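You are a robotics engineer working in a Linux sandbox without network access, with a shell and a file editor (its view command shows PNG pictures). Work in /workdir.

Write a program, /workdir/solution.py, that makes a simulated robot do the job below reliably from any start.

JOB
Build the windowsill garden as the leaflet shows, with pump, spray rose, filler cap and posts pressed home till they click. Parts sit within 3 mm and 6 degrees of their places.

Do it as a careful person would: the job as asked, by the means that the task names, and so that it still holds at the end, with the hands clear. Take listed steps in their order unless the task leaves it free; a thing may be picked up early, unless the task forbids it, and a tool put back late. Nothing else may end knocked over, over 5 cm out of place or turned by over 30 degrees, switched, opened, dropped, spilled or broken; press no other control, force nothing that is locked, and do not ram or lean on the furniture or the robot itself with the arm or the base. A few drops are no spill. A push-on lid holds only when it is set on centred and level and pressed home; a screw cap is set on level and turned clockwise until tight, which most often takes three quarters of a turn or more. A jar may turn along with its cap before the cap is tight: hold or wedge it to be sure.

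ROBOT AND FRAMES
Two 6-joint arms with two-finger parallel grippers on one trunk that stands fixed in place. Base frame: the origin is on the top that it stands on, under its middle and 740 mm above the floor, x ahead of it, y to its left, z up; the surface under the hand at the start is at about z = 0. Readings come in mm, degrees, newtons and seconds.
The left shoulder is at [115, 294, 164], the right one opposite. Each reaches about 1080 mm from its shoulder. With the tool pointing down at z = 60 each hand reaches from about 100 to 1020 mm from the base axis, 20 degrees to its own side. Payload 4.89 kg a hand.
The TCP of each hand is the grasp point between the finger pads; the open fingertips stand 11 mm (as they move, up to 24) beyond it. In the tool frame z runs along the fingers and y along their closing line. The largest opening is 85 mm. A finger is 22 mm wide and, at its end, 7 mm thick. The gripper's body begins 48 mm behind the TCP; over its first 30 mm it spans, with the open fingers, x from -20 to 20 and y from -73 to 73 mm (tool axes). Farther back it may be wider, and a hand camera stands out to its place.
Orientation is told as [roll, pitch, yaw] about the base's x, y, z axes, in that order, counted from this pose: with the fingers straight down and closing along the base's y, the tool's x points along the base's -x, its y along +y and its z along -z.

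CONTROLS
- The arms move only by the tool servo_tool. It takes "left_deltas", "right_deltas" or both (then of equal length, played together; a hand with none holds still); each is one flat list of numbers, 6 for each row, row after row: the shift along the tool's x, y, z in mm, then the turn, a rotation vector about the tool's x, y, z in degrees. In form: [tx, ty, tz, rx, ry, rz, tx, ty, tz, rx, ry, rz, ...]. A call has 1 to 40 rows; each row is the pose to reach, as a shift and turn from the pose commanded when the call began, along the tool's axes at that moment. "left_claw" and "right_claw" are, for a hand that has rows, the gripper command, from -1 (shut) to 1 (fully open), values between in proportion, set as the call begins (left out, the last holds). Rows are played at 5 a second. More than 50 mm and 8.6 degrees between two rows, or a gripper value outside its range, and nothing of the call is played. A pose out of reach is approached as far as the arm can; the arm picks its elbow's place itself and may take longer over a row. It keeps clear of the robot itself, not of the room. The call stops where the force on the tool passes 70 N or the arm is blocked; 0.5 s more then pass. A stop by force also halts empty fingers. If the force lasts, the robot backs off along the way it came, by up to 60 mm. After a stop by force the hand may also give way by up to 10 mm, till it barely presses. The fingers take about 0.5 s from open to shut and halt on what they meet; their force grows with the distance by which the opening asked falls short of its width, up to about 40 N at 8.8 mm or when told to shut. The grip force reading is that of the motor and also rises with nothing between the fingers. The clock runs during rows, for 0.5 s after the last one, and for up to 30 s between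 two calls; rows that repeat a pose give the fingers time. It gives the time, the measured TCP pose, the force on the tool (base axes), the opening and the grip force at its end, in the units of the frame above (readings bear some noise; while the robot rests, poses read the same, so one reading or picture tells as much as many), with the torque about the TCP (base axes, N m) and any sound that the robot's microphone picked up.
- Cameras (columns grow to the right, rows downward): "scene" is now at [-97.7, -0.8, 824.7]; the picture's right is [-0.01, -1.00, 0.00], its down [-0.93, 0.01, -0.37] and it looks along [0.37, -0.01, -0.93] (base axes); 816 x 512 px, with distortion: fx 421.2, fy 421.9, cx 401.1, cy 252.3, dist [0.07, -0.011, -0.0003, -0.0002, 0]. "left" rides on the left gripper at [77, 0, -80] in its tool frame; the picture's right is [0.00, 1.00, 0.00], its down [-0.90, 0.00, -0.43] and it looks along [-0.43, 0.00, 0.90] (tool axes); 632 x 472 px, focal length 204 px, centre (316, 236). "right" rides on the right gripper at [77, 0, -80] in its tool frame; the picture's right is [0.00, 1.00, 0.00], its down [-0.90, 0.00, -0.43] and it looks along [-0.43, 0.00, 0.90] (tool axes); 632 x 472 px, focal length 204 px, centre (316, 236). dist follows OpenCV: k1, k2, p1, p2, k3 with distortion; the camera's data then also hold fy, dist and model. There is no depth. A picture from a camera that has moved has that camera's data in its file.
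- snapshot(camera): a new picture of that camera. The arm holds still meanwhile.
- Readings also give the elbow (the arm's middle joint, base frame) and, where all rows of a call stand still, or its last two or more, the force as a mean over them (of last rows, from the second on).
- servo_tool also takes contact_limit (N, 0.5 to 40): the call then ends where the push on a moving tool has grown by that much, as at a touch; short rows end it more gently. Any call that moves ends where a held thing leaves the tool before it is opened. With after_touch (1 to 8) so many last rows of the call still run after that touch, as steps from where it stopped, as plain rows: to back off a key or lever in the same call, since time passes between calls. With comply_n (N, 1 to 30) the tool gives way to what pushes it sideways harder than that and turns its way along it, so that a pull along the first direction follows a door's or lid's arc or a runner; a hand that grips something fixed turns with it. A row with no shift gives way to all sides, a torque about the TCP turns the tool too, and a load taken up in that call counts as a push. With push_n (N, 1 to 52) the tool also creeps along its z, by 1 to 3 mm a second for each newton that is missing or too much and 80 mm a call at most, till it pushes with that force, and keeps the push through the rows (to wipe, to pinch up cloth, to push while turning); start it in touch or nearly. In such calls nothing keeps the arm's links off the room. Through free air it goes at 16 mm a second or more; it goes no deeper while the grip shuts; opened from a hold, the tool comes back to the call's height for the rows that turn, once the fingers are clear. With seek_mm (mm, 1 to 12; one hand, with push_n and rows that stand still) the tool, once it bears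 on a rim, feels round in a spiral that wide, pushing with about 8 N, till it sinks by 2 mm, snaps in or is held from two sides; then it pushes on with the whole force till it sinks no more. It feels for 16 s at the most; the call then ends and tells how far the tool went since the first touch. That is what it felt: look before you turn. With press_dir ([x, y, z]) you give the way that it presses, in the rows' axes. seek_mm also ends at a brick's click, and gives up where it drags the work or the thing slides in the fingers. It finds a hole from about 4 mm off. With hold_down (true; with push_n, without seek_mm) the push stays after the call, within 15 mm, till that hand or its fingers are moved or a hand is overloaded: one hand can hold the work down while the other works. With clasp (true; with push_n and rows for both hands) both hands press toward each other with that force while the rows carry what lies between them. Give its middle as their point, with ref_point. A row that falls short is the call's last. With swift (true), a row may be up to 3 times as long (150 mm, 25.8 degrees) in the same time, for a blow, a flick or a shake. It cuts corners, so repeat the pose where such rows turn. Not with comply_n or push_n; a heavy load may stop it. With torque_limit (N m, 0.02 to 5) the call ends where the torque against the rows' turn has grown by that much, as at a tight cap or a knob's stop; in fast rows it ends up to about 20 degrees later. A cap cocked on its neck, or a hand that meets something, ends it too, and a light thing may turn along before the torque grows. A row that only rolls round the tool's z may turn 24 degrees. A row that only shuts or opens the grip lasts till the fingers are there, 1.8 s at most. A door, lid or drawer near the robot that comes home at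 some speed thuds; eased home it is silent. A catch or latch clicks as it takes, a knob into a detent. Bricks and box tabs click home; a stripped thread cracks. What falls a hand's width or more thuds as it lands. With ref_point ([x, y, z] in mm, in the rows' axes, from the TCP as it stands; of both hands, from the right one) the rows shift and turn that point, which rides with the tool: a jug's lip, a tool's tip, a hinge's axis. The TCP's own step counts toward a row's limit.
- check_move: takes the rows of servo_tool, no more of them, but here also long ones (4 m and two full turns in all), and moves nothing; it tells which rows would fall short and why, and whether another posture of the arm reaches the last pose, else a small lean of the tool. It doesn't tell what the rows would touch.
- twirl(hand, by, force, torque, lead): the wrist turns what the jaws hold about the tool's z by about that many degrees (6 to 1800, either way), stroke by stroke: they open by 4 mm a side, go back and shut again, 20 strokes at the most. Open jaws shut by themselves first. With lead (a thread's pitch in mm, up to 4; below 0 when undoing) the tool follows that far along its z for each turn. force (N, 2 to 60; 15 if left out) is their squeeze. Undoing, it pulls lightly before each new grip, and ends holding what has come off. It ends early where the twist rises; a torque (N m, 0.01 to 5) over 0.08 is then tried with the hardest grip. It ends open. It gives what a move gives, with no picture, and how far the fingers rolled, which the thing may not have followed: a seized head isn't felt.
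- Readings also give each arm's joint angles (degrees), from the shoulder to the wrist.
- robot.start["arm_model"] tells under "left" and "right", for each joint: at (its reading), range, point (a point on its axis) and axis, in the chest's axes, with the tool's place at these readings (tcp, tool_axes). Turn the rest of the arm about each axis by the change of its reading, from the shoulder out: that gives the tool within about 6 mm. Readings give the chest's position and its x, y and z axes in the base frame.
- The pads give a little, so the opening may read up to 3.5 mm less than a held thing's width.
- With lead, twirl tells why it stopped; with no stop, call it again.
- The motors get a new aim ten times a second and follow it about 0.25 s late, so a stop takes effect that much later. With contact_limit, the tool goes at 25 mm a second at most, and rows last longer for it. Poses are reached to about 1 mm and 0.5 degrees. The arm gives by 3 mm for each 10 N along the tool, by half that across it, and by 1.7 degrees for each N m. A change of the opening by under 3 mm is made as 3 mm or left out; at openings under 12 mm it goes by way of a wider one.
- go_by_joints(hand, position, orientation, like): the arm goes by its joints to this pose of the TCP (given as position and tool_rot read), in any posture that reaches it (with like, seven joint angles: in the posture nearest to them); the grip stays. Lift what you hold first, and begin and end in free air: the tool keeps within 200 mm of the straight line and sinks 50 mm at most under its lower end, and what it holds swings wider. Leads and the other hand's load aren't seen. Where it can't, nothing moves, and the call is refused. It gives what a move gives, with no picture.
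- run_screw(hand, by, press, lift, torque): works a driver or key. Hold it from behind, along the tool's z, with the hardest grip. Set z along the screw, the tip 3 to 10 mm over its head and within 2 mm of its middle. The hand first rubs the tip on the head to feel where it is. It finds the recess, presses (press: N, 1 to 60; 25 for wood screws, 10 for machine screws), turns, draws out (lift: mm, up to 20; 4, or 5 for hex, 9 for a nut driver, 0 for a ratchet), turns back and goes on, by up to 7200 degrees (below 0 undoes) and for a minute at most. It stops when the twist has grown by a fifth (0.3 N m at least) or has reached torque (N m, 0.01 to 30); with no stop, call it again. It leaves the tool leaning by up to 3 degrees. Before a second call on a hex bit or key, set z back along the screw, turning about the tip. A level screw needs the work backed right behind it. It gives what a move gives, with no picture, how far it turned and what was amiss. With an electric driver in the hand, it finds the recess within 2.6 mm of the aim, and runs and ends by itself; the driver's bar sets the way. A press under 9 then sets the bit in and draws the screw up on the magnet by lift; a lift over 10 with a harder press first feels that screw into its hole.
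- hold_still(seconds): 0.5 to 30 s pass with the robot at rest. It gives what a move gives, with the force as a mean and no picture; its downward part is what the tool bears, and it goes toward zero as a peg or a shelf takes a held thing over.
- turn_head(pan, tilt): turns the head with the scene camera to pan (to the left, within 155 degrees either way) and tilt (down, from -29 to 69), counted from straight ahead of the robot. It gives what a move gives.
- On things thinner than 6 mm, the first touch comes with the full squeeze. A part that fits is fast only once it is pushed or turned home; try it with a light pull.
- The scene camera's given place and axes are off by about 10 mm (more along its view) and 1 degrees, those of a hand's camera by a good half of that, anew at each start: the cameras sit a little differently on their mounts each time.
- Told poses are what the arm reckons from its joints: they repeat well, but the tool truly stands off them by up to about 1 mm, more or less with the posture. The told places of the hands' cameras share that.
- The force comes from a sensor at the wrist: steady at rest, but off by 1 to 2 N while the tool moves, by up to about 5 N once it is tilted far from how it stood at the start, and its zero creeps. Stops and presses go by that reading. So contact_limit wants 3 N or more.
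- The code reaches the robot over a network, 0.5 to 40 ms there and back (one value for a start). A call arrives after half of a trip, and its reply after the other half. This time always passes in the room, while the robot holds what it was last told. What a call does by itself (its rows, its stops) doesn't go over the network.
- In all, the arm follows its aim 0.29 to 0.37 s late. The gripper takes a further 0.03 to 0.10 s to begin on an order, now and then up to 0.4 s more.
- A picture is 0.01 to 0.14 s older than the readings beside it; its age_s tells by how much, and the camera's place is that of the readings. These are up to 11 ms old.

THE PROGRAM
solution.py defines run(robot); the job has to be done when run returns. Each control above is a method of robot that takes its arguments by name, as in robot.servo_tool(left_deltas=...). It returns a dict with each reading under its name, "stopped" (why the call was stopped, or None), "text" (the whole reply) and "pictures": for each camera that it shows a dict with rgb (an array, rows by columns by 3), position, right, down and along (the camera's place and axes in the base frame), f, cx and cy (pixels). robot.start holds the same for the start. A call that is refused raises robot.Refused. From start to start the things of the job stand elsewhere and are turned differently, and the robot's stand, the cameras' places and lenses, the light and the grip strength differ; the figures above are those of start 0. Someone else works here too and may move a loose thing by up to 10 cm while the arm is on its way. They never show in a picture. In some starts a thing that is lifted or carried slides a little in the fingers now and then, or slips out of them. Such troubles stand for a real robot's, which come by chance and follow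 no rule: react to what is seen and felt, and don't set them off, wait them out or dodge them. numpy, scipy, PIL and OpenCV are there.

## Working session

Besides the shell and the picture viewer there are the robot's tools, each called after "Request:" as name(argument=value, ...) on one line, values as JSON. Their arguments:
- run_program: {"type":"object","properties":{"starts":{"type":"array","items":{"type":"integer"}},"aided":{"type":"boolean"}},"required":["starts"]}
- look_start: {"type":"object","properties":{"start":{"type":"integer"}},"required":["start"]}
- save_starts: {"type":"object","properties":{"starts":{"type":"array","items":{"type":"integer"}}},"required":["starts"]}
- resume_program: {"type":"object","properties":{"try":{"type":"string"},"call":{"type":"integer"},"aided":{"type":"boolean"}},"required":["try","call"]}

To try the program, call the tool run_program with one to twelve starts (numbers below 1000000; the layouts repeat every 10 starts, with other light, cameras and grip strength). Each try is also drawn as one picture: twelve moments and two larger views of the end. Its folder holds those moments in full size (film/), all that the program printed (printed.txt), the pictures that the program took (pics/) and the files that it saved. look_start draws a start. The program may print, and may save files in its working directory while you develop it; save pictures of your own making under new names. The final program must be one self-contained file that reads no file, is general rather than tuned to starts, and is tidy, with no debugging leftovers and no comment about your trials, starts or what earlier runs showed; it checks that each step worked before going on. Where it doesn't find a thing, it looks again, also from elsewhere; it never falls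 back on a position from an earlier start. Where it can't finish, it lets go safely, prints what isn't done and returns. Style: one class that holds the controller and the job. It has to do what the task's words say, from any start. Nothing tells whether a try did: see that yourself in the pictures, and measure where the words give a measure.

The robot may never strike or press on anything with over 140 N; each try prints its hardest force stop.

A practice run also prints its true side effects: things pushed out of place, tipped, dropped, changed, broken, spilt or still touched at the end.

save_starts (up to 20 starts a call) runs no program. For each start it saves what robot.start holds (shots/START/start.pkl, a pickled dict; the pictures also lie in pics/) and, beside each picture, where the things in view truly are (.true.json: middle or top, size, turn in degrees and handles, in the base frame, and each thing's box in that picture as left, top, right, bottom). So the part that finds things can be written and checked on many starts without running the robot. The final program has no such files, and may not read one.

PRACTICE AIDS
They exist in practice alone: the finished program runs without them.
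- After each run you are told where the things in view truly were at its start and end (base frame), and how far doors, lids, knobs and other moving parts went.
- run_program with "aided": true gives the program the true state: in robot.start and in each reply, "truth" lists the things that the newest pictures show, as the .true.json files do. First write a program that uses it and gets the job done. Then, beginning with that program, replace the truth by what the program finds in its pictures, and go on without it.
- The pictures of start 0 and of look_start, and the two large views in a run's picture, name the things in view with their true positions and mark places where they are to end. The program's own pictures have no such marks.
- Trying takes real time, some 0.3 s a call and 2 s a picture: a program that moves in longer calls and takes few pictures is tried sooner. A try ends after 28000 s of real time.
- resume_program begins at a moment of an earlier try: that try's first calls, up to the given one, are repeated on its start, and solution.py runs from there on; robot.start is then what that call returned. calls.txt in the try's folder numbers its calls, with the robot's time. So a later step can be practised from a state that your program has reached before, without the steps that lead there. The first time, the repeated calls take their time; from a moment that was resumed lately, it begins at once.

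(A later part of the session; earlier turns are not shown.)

```bash
cd /workdir; cat src/50_world.py src/55_survey.py src/60_grasp.py
```

```text
    # ------------------------------------------------------------------ what is known of the surroundings

    @staticmethod
    def blocks_of(kind, pose):
        """Upright blocks that cover a thing at a pose."""
        blocks = SHAPES[kind].blocks.copy()
        middles = carry(pose, np.c_[blocks[:, :2], blocks[:, 6:].mean(1)])
        half = np.c_[blocks[:, 3:5], (blocks[:, 7] - blocks[:, 6]) / 2]
        yaw = heading(pose)
        if tilt_of(pose) > 8:
            yaw = np.degrees(np.arctan2(pose[1, 2], pose[0, 2]))
            half[:, :2] += blocks[:, 5:6]
            half = half @ np.abs(turn('z', -yaw) @ pose)[:3, :3].T
            blocks[:, 5] = 0
        return np.c_[middles[:, :2], np.full(len(blocks), yaw), half[:, :2], blocks[:, 5],
                     middles[:, 2] - half[:, 2], middles[:, 2] + half[:, 2]]

    def solids(self, *ignored):
        kept = [thing for thing in self.things if not any(thing is other for other in ignored)]
        return np.concatenate([MAST] + [self.blocks_of(thing.kind, thing.pose) for thing in kept])

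    def obstacles(self, *ignored):
        """Lost things still count where they were; until the table is found, so does all low space ahead."""
        if self.table is None:
            return np.r_[MAST, [block(1000, 0, 650, 1500, 0, 420)]]
        return np.concatenate([self.solids(self.carried, *ignored)]
                              + [self.blocks_of(ghost.kind, ghost.pose) for ghost in self.ghosts])

    def screens(self, view, *ignored):
        """All that may hide something in a picture, the arms included."""
        if 'arms' not in view.maps:
            view.maps['arms'] = np.array([
                drum(0.9 * radius, z - 0.8 * radius, z + 0.8 * radius, x, y) for hand in HANDS
                for centres, radii in self.arm_balls(hand, view.joints[hand], FULL_OPENING)[:4 + (hand != view.hand)]
                for (x, y, z), radius in zip(centres[0], radii) if radius > 15])
        return np.r_[self.solids(*ignored), view.maps['arms']]

    def add(self, kind, pose):
        self.things.append(SimpleNamespace(kind=kind, form=SHAPES[kind], pose=pose, seat=None))
        if not self.missing(kind):
            self.ghosts = [ghost for ghost in self.ghosts if ghost.kind != kind]
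        return self.things[-1]

    def lose(self, thing):
        self.things = [other for other in self.things if other is not thing]
        self.ghosts.append(thing)

    def all_of(self, kind):
        return [thing for thing in self.things if thing.kind == kind]

    def free_places(self, step, gap, *ignored):
        """A grid of places on the table that keep a gap from all that is known."""
        places = carry(self.table.pose, [(x, y, 0) for x in range(-620, 621, step) for y in range(-470, 471, step)])
        blocks = np.r_[self.solids(*ignored), [drum(70, 0, 100, SHOULDER[0], side * SHOULDER[1]) for side in (-1, 1)]]
        blocks = blocks[blocks[:, 6] < 40]
        return np.concatenate([some[distance_to_blocks(some + 8 * UP, blocks).min(1) > gap]
                               for some in np.array_split(places, len(places) // 4000 + 1)])

    def landing_places(self):
        """A fine grid of places where a part that has fallen may lie: on the table, on the deck or in the open tank."""
        places = [self.free_places(5, 6)]
        for thing in self.all_of('deck') + [self.tank] * (self.base() is self.tank):
            level = thing.form.blocks[0, 7]
            grid = carry(thing.pose, list(product(range(-135, 136, 5), range(-65, 66, 5), [level])))
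            places.append(grid[distance_to_blocks(grid + 8 * UP, self.solids()).min(1) > 6])
        return np.concatenate(places)

    def base(self):
        """The large part of the garden that is best seen from above."""
        return next((deck for deck in self.all_of('deck') if deck.seat is not None), self.tank)

    def move_garden(self, pose):
        """Takes a new pose of the garden's base, for all that is seated."""
        change = pose @ inverse(self.base().pose)
        for thing in self.things:
            if thing.seat is not None:
                thing.pose = change @ thing.pose


    # ------------------------------------------------------------------ looking around

    def look_at(self, point, distance, hands=HANDS, ignored=()):
        """Takes a picture of a point from a side that it has not been seen from; None if there is no way to."""
        earlier = np.array([self.camera(view)[:3, 3] - point for view in self.views] + [1e4 * UP])
        earlier = earlier[norm(earlier) < 1.6 * distance]
        choices = []
        for hand in hands:
            yaw, pitch, stretch = (axis.ravel() for axis in np.meshgrid(np.arange(0, 360, 20), [-45, -20, 0, 20],
                                                                        [1.0, 1.3, 1.7]))
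            poses = turn('z', yaw) @ turn('y', pitch) @ DOWNWARD
            sights = poses[:, :3, :3] @ SIGHT
            eyes = point - sights * (distance * stretch)[:, None]
            poses[:, :3, 3] = eyes - poses[:, :3, :3] @ CAMERA
            joints = self.postures(hand, poses)
            for k in np.flatnonzero(np.isfinite(joints).all(1)):
                sameness = (-earlier @ sights[k] / norm(earlier)).max(initial=0.6)
                choices.append((np.abs((joints[k] - self.joints(hand)) * JOINT_WEIGHT).max() / 80 + 4 * stretch[k]
                                + abs(pitch[k] + 15) / 40 + 8 * sameness + (not self.parked(self.other(hand))),
                                hand, poses[k], joints[k], eyes[k]))
        blocks, solids, tries = self.obstacles(), self.solids(*ignored), 6
        for _, hand, pose, joints, eye in sorted(choices, key=lambda choice: choice[0])[:200]:
            if (distance_to_blocks(np.linspace(point, eye, 40)[3:], solids).min() > 3
                    and self.clearance(hand, joints, blocks, floor=PART_HEIGHT)[0] > TRAVEL_MARGIN + 5):
                if self.make_way(hand) and self.travel(hand, pose):
                    return self.snap(hand)
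                tries -= 1
                if not tries:
                    break
        return None

    def overview(self, turned):
        """Pictures all round from high up, with each hand in turn."""
        for hand in HANDS:
            self.park(self.other(hand))
            side = self.mirror(hand)
            for x, yaw, pitch in ((480, -75, 0), (480, 0, -22), (480, 80, 0), (400, 140, 8)):
                pose = shift(x, -150 - 2 * turned, 470) @ turn('z', yaw + turned) @ turn('y', pitch) @ DOWNWARD
                self.travel(hand, side @ pose @ side)
                self.snap(hand)

    def find_workplace(self):
        """Finds tank, deck, table and leaflet in the pictures so far, and sets the cameras right by them."""
        views, self.things, self.table = self.views, [], None
        self.mount = {hand: np.eye(4) for hand in HANDS}
        for kind in ('tank', 'deck'):
            self.add(kind, self.search(views, SHAPES[kind], shift(450, -50), (350, 560, 90), 16, 6, 4)[0])
        if min(self.calibrate(views, self.things, (8, 6, 4, 3, 2, 1.5)).values()) < 0.55:
            return False
        self.tank = self.things[0]
        # The tank stands toward the back of the table.
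        poses = np.array([self.search(views, SHAPES['table'], self.tank.pose @ turn('z', flip) @ shift(y=-130),
                                      (120, 100, 10), 15, 2, 4)[0] for flip in (0, 180)])
        self.table = self.add('table', poses[self.rate(views, poses, SHAPES['table'].marks, 2).argmax()])
        self.add('leaflet', self.search(views, SHAPES['leaflet'], self.table.pose @ shift(0, 200), (520, 200, 24),
                                        16, 6, 4)[0])
        self.calibrate(views, self.things, (4, 3, 2, 1.5))
        self.balance(views, self.table)
        return True

    def find_large(self, kind):
        """Finds a long thing that lies on the table, looking from elsewhere as long as the pictures leave a doubt."""
        form, self.sought = SHAPES[kind], []
        for _ in range(8):
            poses = self.search(self.views, form, self.table.pose, (620, 470, 90), 14, 6 if form.colour else 10, 4,
                                form.colour is not None)
            poses = [pose @ turn('z', flip) @ form.stances[-1] for pose in poses for flip in (0, 180)[:len(form.stances)]]
            seen = [(self.witnesses(self.views, pose, form), pose) for pose in poses]
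            pose, score = max([self.settle(views, pose, form, reaches=(6, 4, 3, 2, 1.5)) for views, pose in seen if views]
                              + [(None, 0)], key=lambda one: one[1])
            if score > SURE + 0.1:
                return self.add(kind, pose)
            middle = carry(pose, [form.middle])[0] if score > 0.45 else None
            if middle is None or any(norm(middle - other) < 100 for other in self.sought):
                middle = self.least_seen()
            self.sought.append(middle)
            self.look_at(middle, 350)
        return None

    def least_seen(self):
        """The middle of the free part of the table that the pictures so far show worst."""
        places = self.free_places(50, 15) + 20 * UP
        seen = sum(self.in_sight(view, places, self.screens(view)) * (300 / norm(places - self.camera(view)[:3, 3])) ** 3
                   for view in self.views) + sum(norm(places - point) < 150 for point in self.sought)
        want = (norm(places[:, None] - places) < 180) @ (1 / (0.15 + seen))
        return places[want.argmax()]

    def missing(self, kind):
        return len(self.all_of(kind)) < SHAPES[kind].count

    def find_small(self, places, kinds, fallen):
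        """Adds the missing parts that a close picture surely shows, and gives the places of doubtful sightings."""
        found = []
        for kind in filter(self.missing, kinds):
            stances = SHAPES[kind].stances if fallen else SHAPES[kind].stances[kind == 'pump':][:1]
            found += self.sightings(self.views, kind, places, stances)
        doubts = []
        for score, kind, pose in sorted(found, key=lambda one: -one[0]):
            middle = carry(pose, [SHAPES[kind].middle])[0]
            taken = distance_to_blocks(middle, self.solids()).min() < 8 or any(norm(middle - other) < 25 for other in doubts)
            if self.missing(kind) and not taken:
                nearest = self.witnesses(self.views, pose, SHAPES[kind])[:1]
                if score > SURE and any(self.remoteness(view, middle) < CLOSE for view in nearest):
                    self.add(kind, pose)
                elif len(doubts) < sum(SHAPES[kind].count - len(self.all_of(kind)) for kind in kinds):
                    doubts.append(middle)
        return doubts

    def hunt(self, kinds, fallen=False, rounds=12):
        """Looks at doubtful sightings and badly seen places until no part of these kinds is missing."""
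        self.sought = []
        for _ in range(rounds):
            doubts = self.find_small(self.landing_places() if fallen else self.free_places(5, 6), kinds, fallen)
            if not any(map(self.missing, kinds)):
                break
            doubts += [carry(ghost.pose, [ghost.form.middle])[0] for ghost in self.ghosts if ghost.kind in kinds]
            doubts = [point for point in doubts if sum(norm(point - other) < 30 for other in self.sought) < 2]
            known = len(self.views)
            for point in sorted(doubts, key=lambda place: place[1]):
                if not any(self.remoteness(view, point) < CLOSE - 30
                           and self.in_sight(view, point[None], self.screens(view))[0] for view in self.views[known:]):
                    self.look_at(point, 230)
            self.sought += doubts or [self.least_seen()]
            if not doubts:
                self.look_at(self.sought[-1], 330)

    def orient(self, thing, evidence):
        """Turns a thing's pose by half a turn if the pictures speak more for that."""
        thing.pose = max((thing.pose, thing.pose @ turn('z', 180)), key=evidence)

    def orient_deck(self, deck):
        views = self.witnesses(self.views, deck.pose, deck.form, deck)
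        self.orient(deck, lambda pose: self.support([self.match_edges(view, pose, DECK_FITTINGS, 1.5) for view in views]))

    def find_posts(self, holder, least=0.0):
        """Adds the missing posts that stand in the holder."""
        form = SHAPES['post']
        poses = [holder.pose @ shift(x, 0, 32 - POST_FOOT) for x in (-50, 0, 50)]
        fits = [self.settle(views, pose, form, reaches=(2, 1.5)) for pose in poses
                for views in [self.witnesses(self.views, pose, form)] if views]
        for pose, score in sorted(fits, key=lambda one: -one[1]):
            if self.missing('post') and score > least and all(norm(pose - post.pose).max() > 20 for post in self.all_of('post')):
                self.add('post', pose)

    def seek(self, kind):
        """Looks for what is missing of a kind, first where it last was."""
        if kind in SMALL_PARTS:
            return self.hunt([kind], True)
        for ghost in self.ghosts:
            for _ in range(2 * (ghost.kind == kind)):
                self.look_at(carry(ghost.pose, [ghost.form.middle])[0], 300)
        if kind == 'post':
            for holder in self.all_of('holder'):
                views = self.witnesses(self.views, holder.pose, holder.form, holder)
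                if views and not self.confirm(holder, views, SURE + 0.1):
                    for post in self.all_of('post'):
                        if post.seat is None and tilt_of(post.pose) < 8:
                            self.lose(post)
            holder = self.find_large('holder') if self.missing('holder') else self.all_of('holder')[0]
            if holder:
                self.find_posts(holder, SURE - 0.08)
        if self.missing(kind) and self.find_large(kind) and kind == 'deck':
            self.look_at(self.things[-1].pose[:3, 3] + 15 * UP, 220, ignored=self.things[-1:])
            self.orient_deck(self.things[-1])

    def seek_garden(self):
        """Finds the garden again, should it have been moved."""
        base, self.views = self.base(), []
        seated = [thing for thing in self.things if thing.seat is not None]
        for _ in range(3):
            self.look_at(base.pose[:3, 3] + 50 * UP, 380, ignored=seated)
        poses = self.search(self.views, base.form, base.pose, (130, 130, 48), 12, 6, 4)
        fits = [(base.pose, 0.5)]
        for pose in poses:
            self.move_garden(pose)
            fits.append(self.fit(self.views, pose, base.form, (6, 6, 0, 0, 0, 4), (6, 4, 3, 2, 1.5), [base]))
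        self.move_garden(max(fits, key=lambda one: one[1])[0])

    def survey(self):
        """Finds everything on the table and calibrates the hand cameras on tank and deck."""
        for hand in HANDS:
            self.rise(hand)
        for turned in (0, 30, -30):
            self.overview(turned)
            if self.find_workplace():
                break
        else:
            return False
        deck, holder = self.all_of('deck')[0], self.find_large('holder')
        if holder is None:
            return False
        self.find_posts(holder)
        for hand in HANDS[::-1]:
            for thing, height, count in ((self.tank, 50, 4), (deck, 15, 1)):
                for _ in range(count):
                    self.look_at(thing.pose[:3, 3] + height * UP, 220, [hand], [thing])
        self.orient(self.tank, lambda pose: sum(self.fill(view, pose, self.tank.form)[0] for view in self.views
                                                if carry(inverse(pose), [self.camera(view)[:3, 3]])[0, 1] < -120))
        self.orient_deck(deck)
        self.calibrate(self.views, [self.tank, deck, holder], (3, 2, 1.5, 1.5))
        self.tank.seat = np.eye(4)
        self.find_large('bar')
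        self.hunt(SMALL_PARTS)
        return True

    # ------------------------------------------------------------------ choosing grasps

    @staticmethod
    def grasps(thing):
        """The ways to take a thing as it rests: its pose in the hand, the width, and the tool poses that give both."""
        pose, found = thing.pose, []
        ground = carry(pose, thing.form.skin)[:, 2].min()
        for rank, (width, x, z, depth, axis) in enumerate(GRIPS[thing.kind]):
            if axis is not None and abs(pose[2, axis]) > 0.3:
                continue
            middle = carry(pose, [[x, 0, z]])[0]
            standing = axis is None and abs(pose[2, 2]) > 0.8
            closing = pose[:3, axis] if axis is not None else pose[:3, 1] if standing else np.cross(UP, pose[:3, 2])
            for flip in (0,) if standing else (0, 180):
                yaw = np.degrees(np.arctan2(closing[1], closing[0])) - 90 + flip
                for pitch in (0, 15, -15, 30, -30, 42, -42, 52, -52, 62, -62):
                    sunk = depth * np.cos(np.radians(pitch)) + 11 * abs(np.sin(np.radians(pitch))) + 2.5 + ground - middle[2]
                    if sunk > depth + 3:
                        continue
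                    tool = (shift(*middle + max(sunk, 0) * UP) @ turn('z', yaw) @ turn('y', pitch) @ DOWNWARD
                            @ shift(z=depth - fingertip(width)))
                    spins = np.arange(0, 360, 15) if standing else np.zeros(1)
                    held = inverse(tool) @ pose
                    seats = x == 0 and -held[2, 2] > np.cos(np.radians(SEAT_TILT.get(thing.kind, 2)))
                    found.append(SimpleNamespace(held=held, width=width, seats=seats, cost=1.2 * rank + max(sunk, 0) / 4,
                                                 tools=shift(*middle) @ turn('z', spins) @ shift(*-middle) @ tool))
        return found

    def effort(self, hand, tools, opening, blocks, beside):
        """How awkward each tool pose is to come down to; infinite where that can't be done."""
        costs = np.full(len(tools), np.inf)
        tilts = np.degrees(np.arccos(np.clip(-tools[:, 2, 2], -1, 1)))
        joints = [self.postures(hand, shift(z=height) @ tools) for height in (0, 30, 60, HOVER)]
        kept = np.flatnonzero(np.isfinite(joints).all((0, 2)) & (tilts < 66))
        gaps = np.full(len(tools), np.inf)
        for level, margin in zip(joints, (1.0, 2.0, 3.0, 5.0)):
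            if len(kept):
                gap = self.clearance(hand, level[kept], blocks, opening, floor=-20.0, beside=beside)
                gaps[kept] = np.minimum(gaps[kept], gap)
                kept = kept[gap > margin]
        if len(kept):
            room = np.minimum(joints[0] - JOINT_LOW, JOINT_HIGH - joints[0])[kept].min(1)
            low = self.clearance(hand, joints[0][kept], MAST, opening, beside=beside) < 1.0
            body = self.clearance(hand, joints[0][kept], MAST, opening, floor=-np.inf, beside=beside)
            costs[kept] = np.where(low, np.inf, tilts[kept] / 12 + 16 / (gaps[kept] + 1) + 10 / (room + 4)
                                   + 30 / (body + 4) + np.abs(joints[0][kept, 5]) / 300
                                   + np.maximum(joints[0][kept, 0] - 70, 0) / 8)
        return costs

    def spots(self, thing, stance):
        """Poses at free places near the tank in which a thing can be set down for a new grip, with their costs."""
        stance = shift(*-carry(stance, [thing.form.middle])[0, :2], -carry(stance, thing.form.skin)[:, 2].min()) @ stance
        size = norm(carry(stance, thing.form.skin)[:, :2]).max()
        places, blocks = self.free_places(40, 20, thing), self.obstacles(thing)
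        room = distance_to_blocks(places + 20 * UP, blocks).min(1) - size
        headroom = distance_to_blocks(places + 130 * UP, blocks).min(1)
        rim = (TABLE - np.abs(carry(inverse(self.table.pose), places)[:, :2])).min(1) - size
        cost = (norm(places - self.tank.pose[:3, 3]) / 300 + 3 * (norm(places - thing.pose[:3, 3]) < 60)
                + ([80, 100, 250] / np.maximum(np.c_[room - 15, headroom, rim], 1)).sum(1))
        chosen = []
        for index in cost.argsort():
            if len(chosen) < 14 and (norm(places[chosen] - places[index]) > 100).all():
                chosen.append(index)
        chosen, yaws = (axis.ravel() for axis in np.meshgrid(chosen, np.arange(SPOT_TURNS) * 360 / SPOT_TURNS))
        ends = flat_poses(*places[chosen, :2].T, yaws) @ stance
        blocked = distance_to_blocks(carry(ends, thing.form.skin), blocks).min(axis=(1, 2)) < 25
        return SimpleNamespace(seated=False, ends=ends, costs=np.where(blocked, np.inf, RELAY + cost[chosen] - cost.min()))

    def destinations(self, thing, seat):
        """Sets of poses that a thing may be put in, with their costs: its seat, then the steps that lead there."""
        goal = None
        if seat is not None:
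            ends = seat @ turn('z', np.arange(0, 360, SYMMETRY.get(thing.kind, 15)))
            goal = SimpleNamespace(seated=True, ends=ends, costs=np.zeros(len(ends)))
            yield goal
        stances = [np.eye(4)] * (thing.kind != 'post')
        if thing.pose[2, 2] < 0.8:
            stances.append(thing.pose if thing.pose[2, 2] > -0.8 else thing.form.stances[1])
        for stance in stances:
            step = self.spots(thing, stance)
            onward = self.onward(thing, step.ends, goal) if goal else np.zeros(len(step.ends))
            if thing.form.round and stance[2, 2] == 1:
                onward = np.tile(onward.reshape(SPOT_TURNS, -1).min(0), SPOT_TURNS)
            goal, step.costs = step, step.costs + onward
            yield goal

    def putting(self, grasp, hand, goal, blocks, beside):
        """What it costs to put a thing that is held in this way into each pose of a set."""
        if goal.seated and not grasp.seats:
            return np.full(len(goal.ends), np.inf)
        return goal.costs + self.effort(hand, goal.ends @ inverse(grasp.held), grasp.width + RELEASE, blocks, beside)

    def onward(self, thing, starts, goal):
        """For each of some resting poses, what it costs to take a thing from there to a set of poses."""
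        costs, blocks = np.full(len(starts), goal.costs.min() + 40), self.obstacles(thing)
        for grasp, hand in product(self.grasps(SimpleNamespace(kind=thing.kind, form=thing.form, pose=starts[0])), HANDS):
            put = self.putting(grasp, hand, goal, blocks, PARKED).min()
            if np.isfinite(put):
                picks = self.effort(hand, starts @ inverse(grasp.held), grasp.width + PLAY, blocks, PARKED)
                costs = np.minimum(costs, grasp.cost + picks + put)
        return costs

    def choose(self, thing, seat, variety):
        """The best way to bring a thing to its seat or a step nearer to that; None if there is none.

        variety blurs the costs, so that a way that has failed is not chosen again and again.
        """
        blocks, best = self.obstacles(thing), SimpleNamespace(cost=np.inf)
        for goal in self.destinations(thing, seat):
            for beside, grasp, hand in product(PARKINGS, self.grasps(thing), HANDS):
                start = grasp.cost + 3 * (beside is not PARKINGS[0]) + 0.5 * (not self.parked(self.other(hand)))
                start += self.random.uniform(0, variety)
                if start + goal.costs.min() + np.degrees(np.arccos(-grasp.tools[0, 2, 2])) / 12 + 1 > best.cost:
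                    continue
                picks = start + self.effort(hand, grasp.tools, grasp.width + PLAY, blocks, beside)
                picks += self.random.uniform(0, variety, len(picks))
                if picks.min() + goal.costs.min() + 1 < best.cost:
                    puts = self.putting(grasp, hand, goal, blocks, beside)
                    puts += self.random.uniform(0, variety, len(puts))
                    if picks.min() + puts.min() < best.cost:
                        best = SimpleNamespace(cost=picks.min() + puts.min(), hand=hand, beside=beside,
                                               seated=goal.seated, tool=grasp.tools[picks.argmin()], held=grasp.held,
                                               width=grasp.width, end=goal.ends[puts.argmin()])
            if best.cost < 2 * RELAY + 4:
                break
        return best if np.isfinite(best.cost) else None
```

```bash
cd /workdir; cat src/70_handle.py; cat dev/harness.py
```

```text
    # ------------------------------------------------------------------ taking and placing

    def look(self, hand):
        """A picture for the work at hand; older ones are dropped, as things may have moved since."""
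        self.views = self.views[-2:]
        return self.snap(hand)

    def confirm(self, thing, views, least=PRESENT):
        """Fits a loose thing to fresh pictures, and counts it as lost if they don't show it."""
        pose, score = self.settle(views, thing.pose, thing.form, thing)
        if score < least:
            self.lose(thing)
            return False
        thing.pose = pose
        return True

    def check_around(self, view, target):
        """Makes sure of the small parts near a place, and looks for those that have gone missing."""
        for thing in list(self.things):
            if (thing.kind in SMALL_PARTS and thing.seat is None and thing is not self.carried
                    and 1 < norm(thing.pose[:2, 3] - target[:2]) < 150 and self.witnesses([view], thing.pose, thing.form, thing)):
                self.confirm(thing, [view])
        if self.ghosts:
            places = self.free_places(5, 6)
            self.find_small(places[norm(places[:, :2] - target[:2]) < 220], SMALL_PARTS, False)

    def take(self, thing, plan):
        """Grips and lifts a thing; False if it is not where the plan has it."""
        hand, opening, to_tool = plan.hand, plan.width + PLAY, inverse(thing.pose) @ plan.tool
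        if not (self.make_way(hand, plan.beside) and self.travel(hand, shift(z=HOVER) @ plan.tool)):
            return False
        self.set_opening(hand, opening)
        self.views = []
        above = self.look(hand)
        self.check_around(above, thing.pose[:3, 3])
        if not self.confirm(thing, [above]):
            return False
        tool = thing.pose @ to_tool
        if np.isinf(self.effort(hand, tool[None], opening, self.obstacles(thing), plan.beside)[0]):
            return False
        self.glide(hand, shift(z=HOVER - 10) @ tool)
        if self.glide(hand, tool, 5, contact_limit=4) or not self.confirm(thing, [above, self.look(hand)]):
            self.glide(hand, shift(z=HOVER) @ tool)
            return False
        plan.start, tool = thing.pose, thing.pose @ to_tool
        self.glide(hand, tool, 2)
        self.set_opening(hand, plan.width - SQUEEZE.get(thing.kind, 10))
        self.note_grip(thing, plan, self.look(hand))
        self.carried = thing
        self.glide(hand, shift(z=12) @ tool, 4)
        self.glide(hand, shift(z=HOVER) @ tool, 15)
        return True

    def note_grip(self, thing, plan, view):
        """Measures how a part sits in the fingers that have just closed on it, and keeps how it looks there."""
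        spread = 0.6, 0.3, 0, 0, 0, 0.4
        thing.pose = self.fit([view], view.tool @ plan.held, thing.form, spread, (3, 1.5), [thing], self.pads(view))[0]
        plan.held, plan.seen = inverse(view.tool) @ thing.pose, self.trace(view, thing)

    @staticmethod
    def pads(view):
        """The level frame between the fingertips whose y is their closing line."""
        x, y, z = carry(view.tool, [[0, 0, fingertip(view.opening) - 6]])[0]
        return flat_poses(x, y, np.degrees(np.arctan2(-view.tool[0, 1], view.tool[1, 1])), z)

    def check_grip(self, thing, plan, view):
        """Makes sure that a part is still held, and measures how far it has sunk or swung between the fingers."""
        if self.state[plan.hand + '_gripper_force'] < 3 or self.opening(plan.hand) < plan.width - 6:
            raise InterruptedError('the hand is empty')
        thing.pose, pads, screens = view.tool @ plan.held, self.pads(view), self.screens(view, thing)

        def support(pose):
            return self.support([self.match_edges(view, pose, plan.seen, 1.5, screens)])

        # Only on a long, level part does the camera tell a swing from a slide.
        swing = 2.0 * (thing.kind in LONG_PARTS)
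        guesses = [pads @ shift(z=-sunk) @ turn('y', angle) @ inverse(pads) @ thing.pose
                   for sunk in range(0, 15, 2) for angle in np.arange(-5 * swing, 5 * swing + 1)]
        slid, better = max((self.fit([view], pose, plan.seen, (0.3, 0.2, 2, 0, swing, 0.3), (3, 2, 1.5), [thing], pads)
                            for pose in sorted(guesses, key=support)[-3:]), key=lambda one: one[1])
        moved = np.abs(carry(thing.pose, thing.form.skin) - carry(slid, thing.form.skin))[:, 2].max()
        if moved > 2 and better > support(thing.pose) + 0.1 + 0.008 * min(moved, 15):
            thing.pose, plan.held = slid, inverse(view.tool) @ slid

    def register(self, view):
        """Sets the garden where this arm reckons it by a picture; False if the picture doesn't show it there."""
        base = self.base()
        grounded = shift(z=-self.tank.pose[2, 3]) @ base.pose
        pose, support = self.fit([view], grounded, base.form, (2, 2, 1, 0, 0, 1), (4, 2.5, 1.5), [base])
        if support > 0.45:
            self.move_garden(pose)
        return support > 0.45

    def preview(self, thing, plan):
        """Measures the seat of a long part with the empty hand, from the same place above it as the part will be."""
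        hand, place = plan.hand, inverse(self.tank.pose) @ plan.end
        if not (self.make_way(hand, plan.beside) and self.travel(hand, shift(z=HOVER) @ plan.end @ inverse(plan.held))):
            return False
        self.set_opening(hand, plan.width + PLAY)
        view = self.look(hand)
        if not self.register(view):
            self.seek_garden()
            return False
        plan.end = self.tank.pose @ place
        if thing.kind == 'bar':
            plan.end = self.fit([view], plan.end, POST_TOPS, (2, 2, 0, 0, 0, 1), (4, 2.5, 1.5), self.all_of('post'))[0]
        return True

    def line_up(self, thing, plan):
        """Takes a fresh picture of a held part and the garden; None if the garden is not where it was."""
        view, place = self.look(plan.hand), inverse(self.tank.pose) @ plan.end
        self.check_grip(thing, plan, view)
        if thing.kind not in LONG_PARTS and not self.register(view):
            return None
        plan.end = self.tank.pose @ place
        return view

    def find_seat(self, view, host, seat):
        """Where a picture shows a seat, going by the edges of its host around it."""
        form, local = SimpleNamespace(**vars(host.form)), inverse(host.seat) @ seat
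        form.edges = form.edges[norm(form.edges[:, :2] - local[:2, 3]) < 30]
        return self.fit([view], host.pose, form, (0.7, 0.7, 0, 0, 0, 0), (3, 1.5), [host])[0] @ local

    def carry_to(self, thing, plan):
        """Brings a held thing over the place it is to go."""
        load = np.c_[carry(plan.held, thing.form.skin), np.full(len(thing.form.skin), 2.0)]
        hovers = np.array([shift(z=height) @ plan.end @ inverse(plan.held) for height in range(25, 200, 5)])
        joints = self.postures(plan.hand, hovers)
        hovers, joints = hovers[np.isfinite(joints).all(1)], joints[np.isfinite(joints).all(1)]
        if not len(hovers):
            return False
        gaps = self.clearance(plan.hand, joints, self.obstacles(), plan.width, load, PART_HEIGHT, plan.beside)
        return self.travel(plan.hand, hovers[np.minimum(gaps, TRAVEL_MARGIN + 2).argmax()], load)

    def lower(self, hand, tool, rim):
        """Lowers the hand toward a pose, slowly at the height of a rim and at the end; tells how high it bears."""
        start = (self.aim[hand] - tool)[2, 3]
        heights = np.r_[start:rim + 4:-4.0, rim + 3:rim - 3:-1.0, rim - 3:3:-3.0, min(3, rim - 3):-BEYOND:-1.0]
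        self.glide(hand, shift(z=start) @ tool, 3)
        self.play(hand, [shift(z=height) @ tool for height in heights[heights <= start]], contact_limit=4)
        if self.state['stopped'] and self.load(hand)[2] < 2.5:
            self.glide(hand, shift(z=-2.2) @ self.aim[hand], 1.5)
        return (self.tool(hand) - tool)[2, 3]

    def press(self, hand, force, lowest):
        """Pushes down in short steps till something snaps in, or that force or height is reached."""
        for _ in range(20):
            if self.snapped() or self.load(hand)[2] > force or self.tool(hand)[2, 3] < lowest:
                break
            if self.glide(hand, shift(z=-2) @ self.aim[hand], 1.1):
                break
        return self.snapped()

    def snapped(self):
        return 'snap' in self.heard or 'click' in self.heard

    def let_go(self, thing, plan):
        hand = plan.hand
        self.glide(hand, shift(z=max((self.tool(hand) - self.aim[hand])[2, 3] - 0.5, 0)) @ self.aim[hand], 3)
        thing.pose, self.carried = self.tool(hand) @ plan.held, None
        self.set_opening(hand, plan.width + RELEASE)
        self.glide(hand, shift(z=20) @ self.aim[hand], 7)
        self.glide(hand, shift(z=HOVER - 35) @ self.aim[hand])

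    def set_down(self, thing, plan, anyway=False):
        """Sets a held thing down for a new grip, unless something is seen to be in the way."""
        view = self.look(plan.hand)
        self.check_around(view, plan.end[:3, 3])
        self.check_grip(thing, plan, view)
        tool = plan.end @ inverse(plan.held)
        if anyway or distance_to_blocks(carry(plan.end, thing.form.skin), self.solids(thing)).min() > 15:
            self.lower(plan.hand, tool, 8)
            self.let_go(thing, plan)
            thing.pose = shift(*(thing.pose - plan.end)[:2, 3]) @ plan.end
        return self.carried is None

    def put_back(self, thing, plan):
        """Sets a held thing down where it was taken from, else at a free place, else right below the hand."""
        self.glide(plan.hand, shift(z=ENTRY[thing.kind][0] + 20) @ self.aim[plan.hand], 8)
        goal = self.spots(thing, thing.form.stances[1] if thing.kind == 'post' else plan.start)
        goal.ends, goal.costs = np.r_[[plan.start], goal.ends], np.r_[0, goal.costs]
        costs = self.putting(plan, plan.hand, goal, self.obstacles(), plan.beside)
        for index in costs.argsort()[:3]:
            plan.end = goal.ends[index]
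            if np.isfinite(costs[index]) and self.carry_to(thing, plan):
                break
        else:
            here = self.tool(plan.hand) @ plan.held
            plan.end = shift(z=-carry(here, thing.form.skin)[:, 2].min()) @ here
        self.set_down(thing, plan, True)

    def press_home(self, hand, thing):
        """Presses on the top of a seated part with the fingers shut; tells whether it snapped in."""
        top = carry(thing.pose, [thing.form.blocks[:, 7].max() * UP])[0]
        tools = shift(*top) @ turn('z', heading(self.aim[hand]) + np.arange(0, 360, 15)) @ DOWNWARD @ shift(z=-fingertip(0))
        costs = self.effort(hand, tools, 0, self.obstacles(thing), self.joints(self.other(hand)))
        tool = tools[(costs + norm(tools[:, :3, 0] - self.aim[hand][:3, 0])).argmin()]
        self.set_opening(hand, 0)
        if np.isinf(costs.min()) or not self.travel(hand, shift(z=70) @ tool):
            return False
        before = thing.pose
        self.register(self.look(hand))
        tool = thing.pose @ inverse(before) @ tool
        snapped = self.lower(hand, tool, 5) < 9 and self.press(hand, 52, tool[2, 3] - 5)
        self.glide(hand, shift(z=10) @ tool, 5)
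        self.glide(hand, shift(z=70) @ tool)
        return snapped

    def verify(self, hand, thing, height):
        """Whether pictures show a part down in its seat; it was let go that much higher."""
        views = [self.look(hand)]
        self.register(views[0])
        for _ in range(3):
            fits = [self.fit(views, shift(z=z) @ thing.pose, thing.form, (0.7, 0.7, 0.5, 0, 0, 0), (2.5, 1.5), [thing])
                    for z in np.arange(0, max(height, 1), 4)]
            thing.pose, support = max(fits, key=lambda one: one[1] + 0.1 * (one is fits[0]))
            if support > PRESENT:
                return thing.pose is fits[0][0]
            thing.pose, views = fits[0][0], [self.look_at(carry(thing.pose, [thing.form.middle])[0], 220) or views[0]]
        self.lose(thing)
        return False

    def catches(self, hand, tool):
        """Lowers a long part to a pose just past a rim; tells whether an end of it bears there."""
        torque = np.array(self.state[hand + '_ft_torque'])
        self.glide(hand, shift(z=(self.aim[hand] - tool)[2, 3]) @ tool, 3)
        self.glide(hand, tool, 1.5)
        self.call('hold_still', seconds=0.5)
        return self.load(hand)[2] > 4 or norm((self.state[hand + '_ft_torque'] - torque)[:2]) > 0.3

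    def insert(self, thing, plan, host, seat):
        """Lines a held part up with its seat and lowers it in; where it lands on a rim, it is tried a little aside."""
        hand, long, (entry, slack) = plan.hand, thing.kind in LONG_PARTS, ENTRY[thing.kind]
        self.heard = ''
        for index, (x, y) in enumerate(PROBES[:1] * 2 + PROBES):
            view = self.line_up(thing, plan)
            if view is None:
                return False
            if index < 2 and not long:
                plan.end = self.find_seat(view, host, seat)
            tool = plan.end @ inverse(plan.held)
            tool = shift(*(x * tool[:3, 0] + y * tool[:3, 1])[:2]) @ tool
            if index < 2:
                self.glide(hand, shift(z=entry + (25, 7)[index]) @ tool, 5, contact_limit=5)
                continue
            height = entry if long and self.catches(hand, shift(z=entry - 4) @ tool) else self.lower(hand, tool, entry)
            if 1 - BEYOND < height < slack:
                break
            self.glide(hand, shift(z=max(entry, height) + 6) @ tool, 4)
        else:
            return False
        snapped = thing.kind in CLICKING and self.press(hand, 28, tool[2, 3] - 2.5)
        self.let_go(thing, plan)
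        thing.seat, thing.pose = seat, plan.end
        if not (snapped or self.press_home(hand, thing) if thing.kind in CLICKING else self.verify(hand, thing, height)):
            thing.seat = None
        return thing.seat is not None

    def recover(self, hand):
        """After a part has left the fingers: counts it as lost below the hand, and lifts the hand clear."""
        thing, self.carried = self.carried, None
        thing.pose = shift(*self.tool(hand)[:2, 3]) @ turn('z', heading(thing.pose))
        self.lose(thing)
        self.glide(hand, shift(z=max(170 - self.tool(hand)[2, 3], 30)) @ self.aim[hand])
        self.set_opening(hand, FULL_OPENING)
        self.views = []

    def options(self, kind, seat, variety):
        """Plans, each with its thing, that take a part toward its seat or else move a neighbour out of its way."""
        loose = [thing for thing in self.all_of(kind) if thing.seat is None]
        plans = [(self.choose(thing, seat, variety), thing) for thing in loose]
        if not any(plan for plan, _ in plans) and not self.missing(kind):
            plans = [(self.choose(other, None, variety), other) for other in self.things
                     if other.kind in SMALL_PARTS and other.seat is None
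                     and any(0 < norm(other.pose[:2, 3] - thing.pose[:2, 3]) < 110 for thing in loose)]
        return [(plan, thing) for plan, thing in plans if plan]

    def attempt(self, thing, plan, host):
        """Carries a plan out, and leaves the hand empty; tells whether all went as planned."""
        seat = inverse(self.tank.pose) @ plan.end
        if plan.seated and thing.kind in LONG_PARTS and not self.preview(thing, plan) or not self.take(thing, plan):
            return False
        arrived = self.carry_to(thing, plan)
        if arrived and (self.insert(thing, plan, host, seat) if plan.seated else self.set_down(thing, plan)):
            return True
        if self.carried:
            self.put_back(thing, plan)
            if arrived and plan.seated:
                self.seek_garden()
        return False

    def install(self, kind, host_kind, place):
        """One step of the leaflet; tells whether it was done."""
        failures = 0
        for _ in range(16):
            seat = self.tank.pose @ shift(*place)
            host = min((thing for thing in self.all_of(host_kind) if thing.seat is not None),
                       key=lambda thing: norm(thing.pose[:3, 3] - seat[:3, 3]))
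            options = self.options(kind, seat, failures)
            if not options:
                if not self.missing(kind) or failures > 8:
                    return False
                self.seek(kind)
                failures += 3 * self.missing(kind)
                continue
            plan, thing = min(options, key=lambda option: option[0].cost)
            try:
                failures += not self.attempt(thing, plan, host)
            except InterruptedError:
                self.recover(plan.hand)
            if thing.seat is not None:
                return True
        return False

    def build(self):
        """Does the job, draws the hands back and prints what is left undone."""
        steps = list(STEPS)
        try:
            if self.survey():
                while steps and self.install(*steps[0]):
                    del steps[0]
            for hand in HANDS:
                self.park(hand)
        except self.robot.Refused as refusal:
            print('The robot refused a move:', refusal)
        print('Not done: ' + ', '.join(step[0] for step in steps) if steps else 'The garden is built.')
import sys, os; sys.path.insert(0,'/workdir/dev')
os.environ.setdefault('OMP_NUM_THREADS','1'); os.environ.setdefault('OPENBLAS_NUM_THREADS','1')
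import pickle, time, resource
from garden import *
import garden as G
cv2.setNumThreads(1)
class Counter:
    """counts robot calls and remembers the newest truth"""
    def __init__(s,robot): s._r=robot; s.n=0; s.truth=None; s.start=robot.start; s.Refused=robot.Refused; s.f=open('replies.txt','w')
    def __getattr__(s,name):
        f=getattr(s._r,name)
        def call(**k):
            s.n+=1; r=f(**k); s.truth=r.get('truth',s.truth)
            if name not in('snapshot',): print('#',s.n,name,{a:(b if not a.endswith('deltas') else (len(b)//6,b[-6:])) for a,b in k.items()},'\n',r.get('text'),file=s.f,flush=True)
            return r
        return call
class Rec(GardenBuilder):
    def __init__(s,robot):
        super().__init__(Counter(robot)); s.nviews=0; s.t0=time.time(); s.tag=''; s.logf=open('log.txt','w'); s.vf=open('views.seq','wb')
    def log(s,*a):
        print(f"[{s.robot.n} t{s.state['time']:.0f}]",*[np.round(x,2) if isinstance(x,(float,np.floating,np.ndarray)) else x for x in a],file=s.logf,flush=True)
    def snap(s,hand):
        v=super().snap(hand); v.truth=s.robot.truth; v.tag=s.tag; v.time=s.state['time']; v.index=s.nviews; v.call=s.robot.n; s.nviews+=1
        d=dict(vars(v)); d['maps']={}; d['rgb']=None; d['things']=[(t.kind,t.pose.copy()) for t in s.things]; d['mount']=dict(s.mount); pickle.dump(d,s.vf); s.vf.flush(); return v
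    def dump(s,name='state.pkl'):
        pickle.dump(dict(mount=s.mount,tone=s.table_tone,things=[{k:v for k,v in vars(t).items() if k!='form'} for t in s.things],call=s.robot.n,state={k:v for k,v in s.state.items() if k!='pictures'}),open(name,'wb'))
    def restore(s,path):
        d=pickle.load(open(path,'rb')); restore(s,d)
    def usage(s):
        u=resource.getrusage(resource.RUSAGE_SELF); return f"sim {s.state['time']:.0f}s real {time.time()-s.t0:.0f}s cpu {u.ru_utime:.0f}s mem {u.ru_maxrss//1024}MB calls {s.robot.n} pics {s.nviews}"
def restore(s,d):
    s.mount=d['mount']; s.table_tone=d['tone']; s.things=[SimpleNamespace(form=SHAPES[t['kind']],**t) for t in d['things']]
    s.tank=s.all_of('tank')[0]; s.table=s.all_of('table')[0]
def short(x):
    if isinstance(x,SimpleNamespace):
        if hasattr(x,'kind'): return f"<{x.kind} {x.pose[:3,3].round(1)}>"
        if hasattr(x,'rgb'): return f"v{getattr(x,'index','?')}"
        if hasattr(x,'held'): return f"[{x.hand} c{x.cost:.1f} {'seat' if x.seated else 'relay'} w{x.width} held{untwist(inverse(DOWNWARD)@x.held).round(1)} end{x.end[:3,3].round(0)}]"
        return 'ns'
    if isinstance(x,np.ndarray): return str(untwist(x).round(2)) if x.shape==(4,4) else (str(x.round(1)) if x.size<=6 else f'arr{x.shape}')
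    if isinstance(x,(float,np.floating)): return f'{x:.2f}'
    if isinstance(x,(list,tuple)): return '('+' '.join(short(y) for y in x[:6])+')'
    return str(x)
def traced(name):
    f=getattr(GardenBuilder,name)
    def w(s,*a,**k):
        d=s.depth=getattr(s,'depth',0)+1; old=s.tag; s.tag=name
        r='RAISED'
        try: r=f(s,*a,**k)
        finally: s.depth=d-1; s.tag=old; s.log('  '*d+name,*[short(x) for x in a],'->',short(r))
        return r
    setattr(Rec,name,w)
np.set_printoptions(suppress=True,linewidth=200)
for n in ('install take confirm note_grip register carry_to set_down insert hunt find_small look_at lose find_large find_workplace press press_home verify recover seek seek_garden put_back lower preview catches find_seat').split():
    if hasattr(GardenBuilder,n): traced(n)
_fit=GardenBuilder.fit
def fit(s,views,pose,form,*a,**k):
    r=_fit(s,views,pose,form,*a,**k)
    if hasattr(form,'middle') and s.tag in('note_grip','register','insert','confirm','verify','find_seat','preview','seek_garden'):
        kind=[n for n in SHAPES if SHAPES[n] is form]; ax=a[3] if len(a)>3 else np.eye(4)
        d=ax[:3,:3].T@(carry(r[0],[form.middle])[0]-carry(pose,[form.middle])[0]); rot=ax[:3,:3].T@untwist(r[0]@inverse(pose))[3:]
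        s.log('  '*(s.depth+1)+'fit',*kind,short(views),'moved',d,rot,'sup',r[1])
    return r
Rec.fit=fit
def check_grip(s,thing,plan,view):
    before=view.tool@plan.held; GardenBuilder.check_grip(s,thing,plan,view); f=thing.form
    dm=s.pads(view)[:3,:3].T@(carry(thing.pose,[f.middle])-carry(before,[f.middle]))[0]
    sup=[s.support([s.match_edges(view,p,plan.seen,1.5,s.screens(view,thing))]) for p in(before,thing.pose)]
    s.log('  '*(s.depth+1)+'check_grip',short(view),np.array(sup))
    if norm(dm)>0.01: s.log('NOTE slid',dm.round(1),round(norm(untwist(thing.pose@inverse(before))[3:]),1))
Rec.check_grip=check_grip
_play=GardenBuilder.play
def play(s,hand,poses,opening=None,**o):
    r=_play(s,hand,poses,opening,**o); e=s.tool(hand)[:3,3]-poses[-1][:3,3]
    if r or o or opening is not None or norm(e)>1.5: s.log('  '*(getattr(s,'depth',0)+1)+'play',hand[0],len(poses),opening,o,'err',e,'F',s.load(hand),'gap',s.opening(hand),s.state[hand+'_gripper_force'],(r or '')[29:75] or r or '',s.state.get('heard') or '')
    return r
Rec.play=play
def job(robot,*a,**k):
    import traceback
    try: job_(robot,*a,**k)
    except Exception as e:
        traceback.print_exc(file=open('crash.txt','w')); print('CRASH',repr(e)[:150])
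def job_(robot,first=0,last=99,resume=None,cls=Rec):
    g=cls(robot)
    if resume: g.restore(resume)
    else:
        ok=g.survey(); print('survey',ok,g.usage(),[k for k in SHAPES if g.missing(k)])
    for k,step in list(enumerate(STEPS))[first:last]:
        g.dump(f'state{k}.pkl'); g.log('STEP',k,*step)
        if not g.install(*step): print('FAILED step',k,step); break
        for t in g.robot.truth or []:
            c=carry(inverse(g.tank.pose),[t['centre']])[0]
            if t['name'].split()[-1]==step[0] and norm(c[:2]-step[2][:2])<25: g.log('TRUTH',t['name'],c,t['foot_top_z'],'tilt',t['tilt'],'yaw',wrap(t['yaw']-heading(g.tank.pose)))
    for h in HANDS: g.park(h)
    g.dump(); print(g.usage())
```

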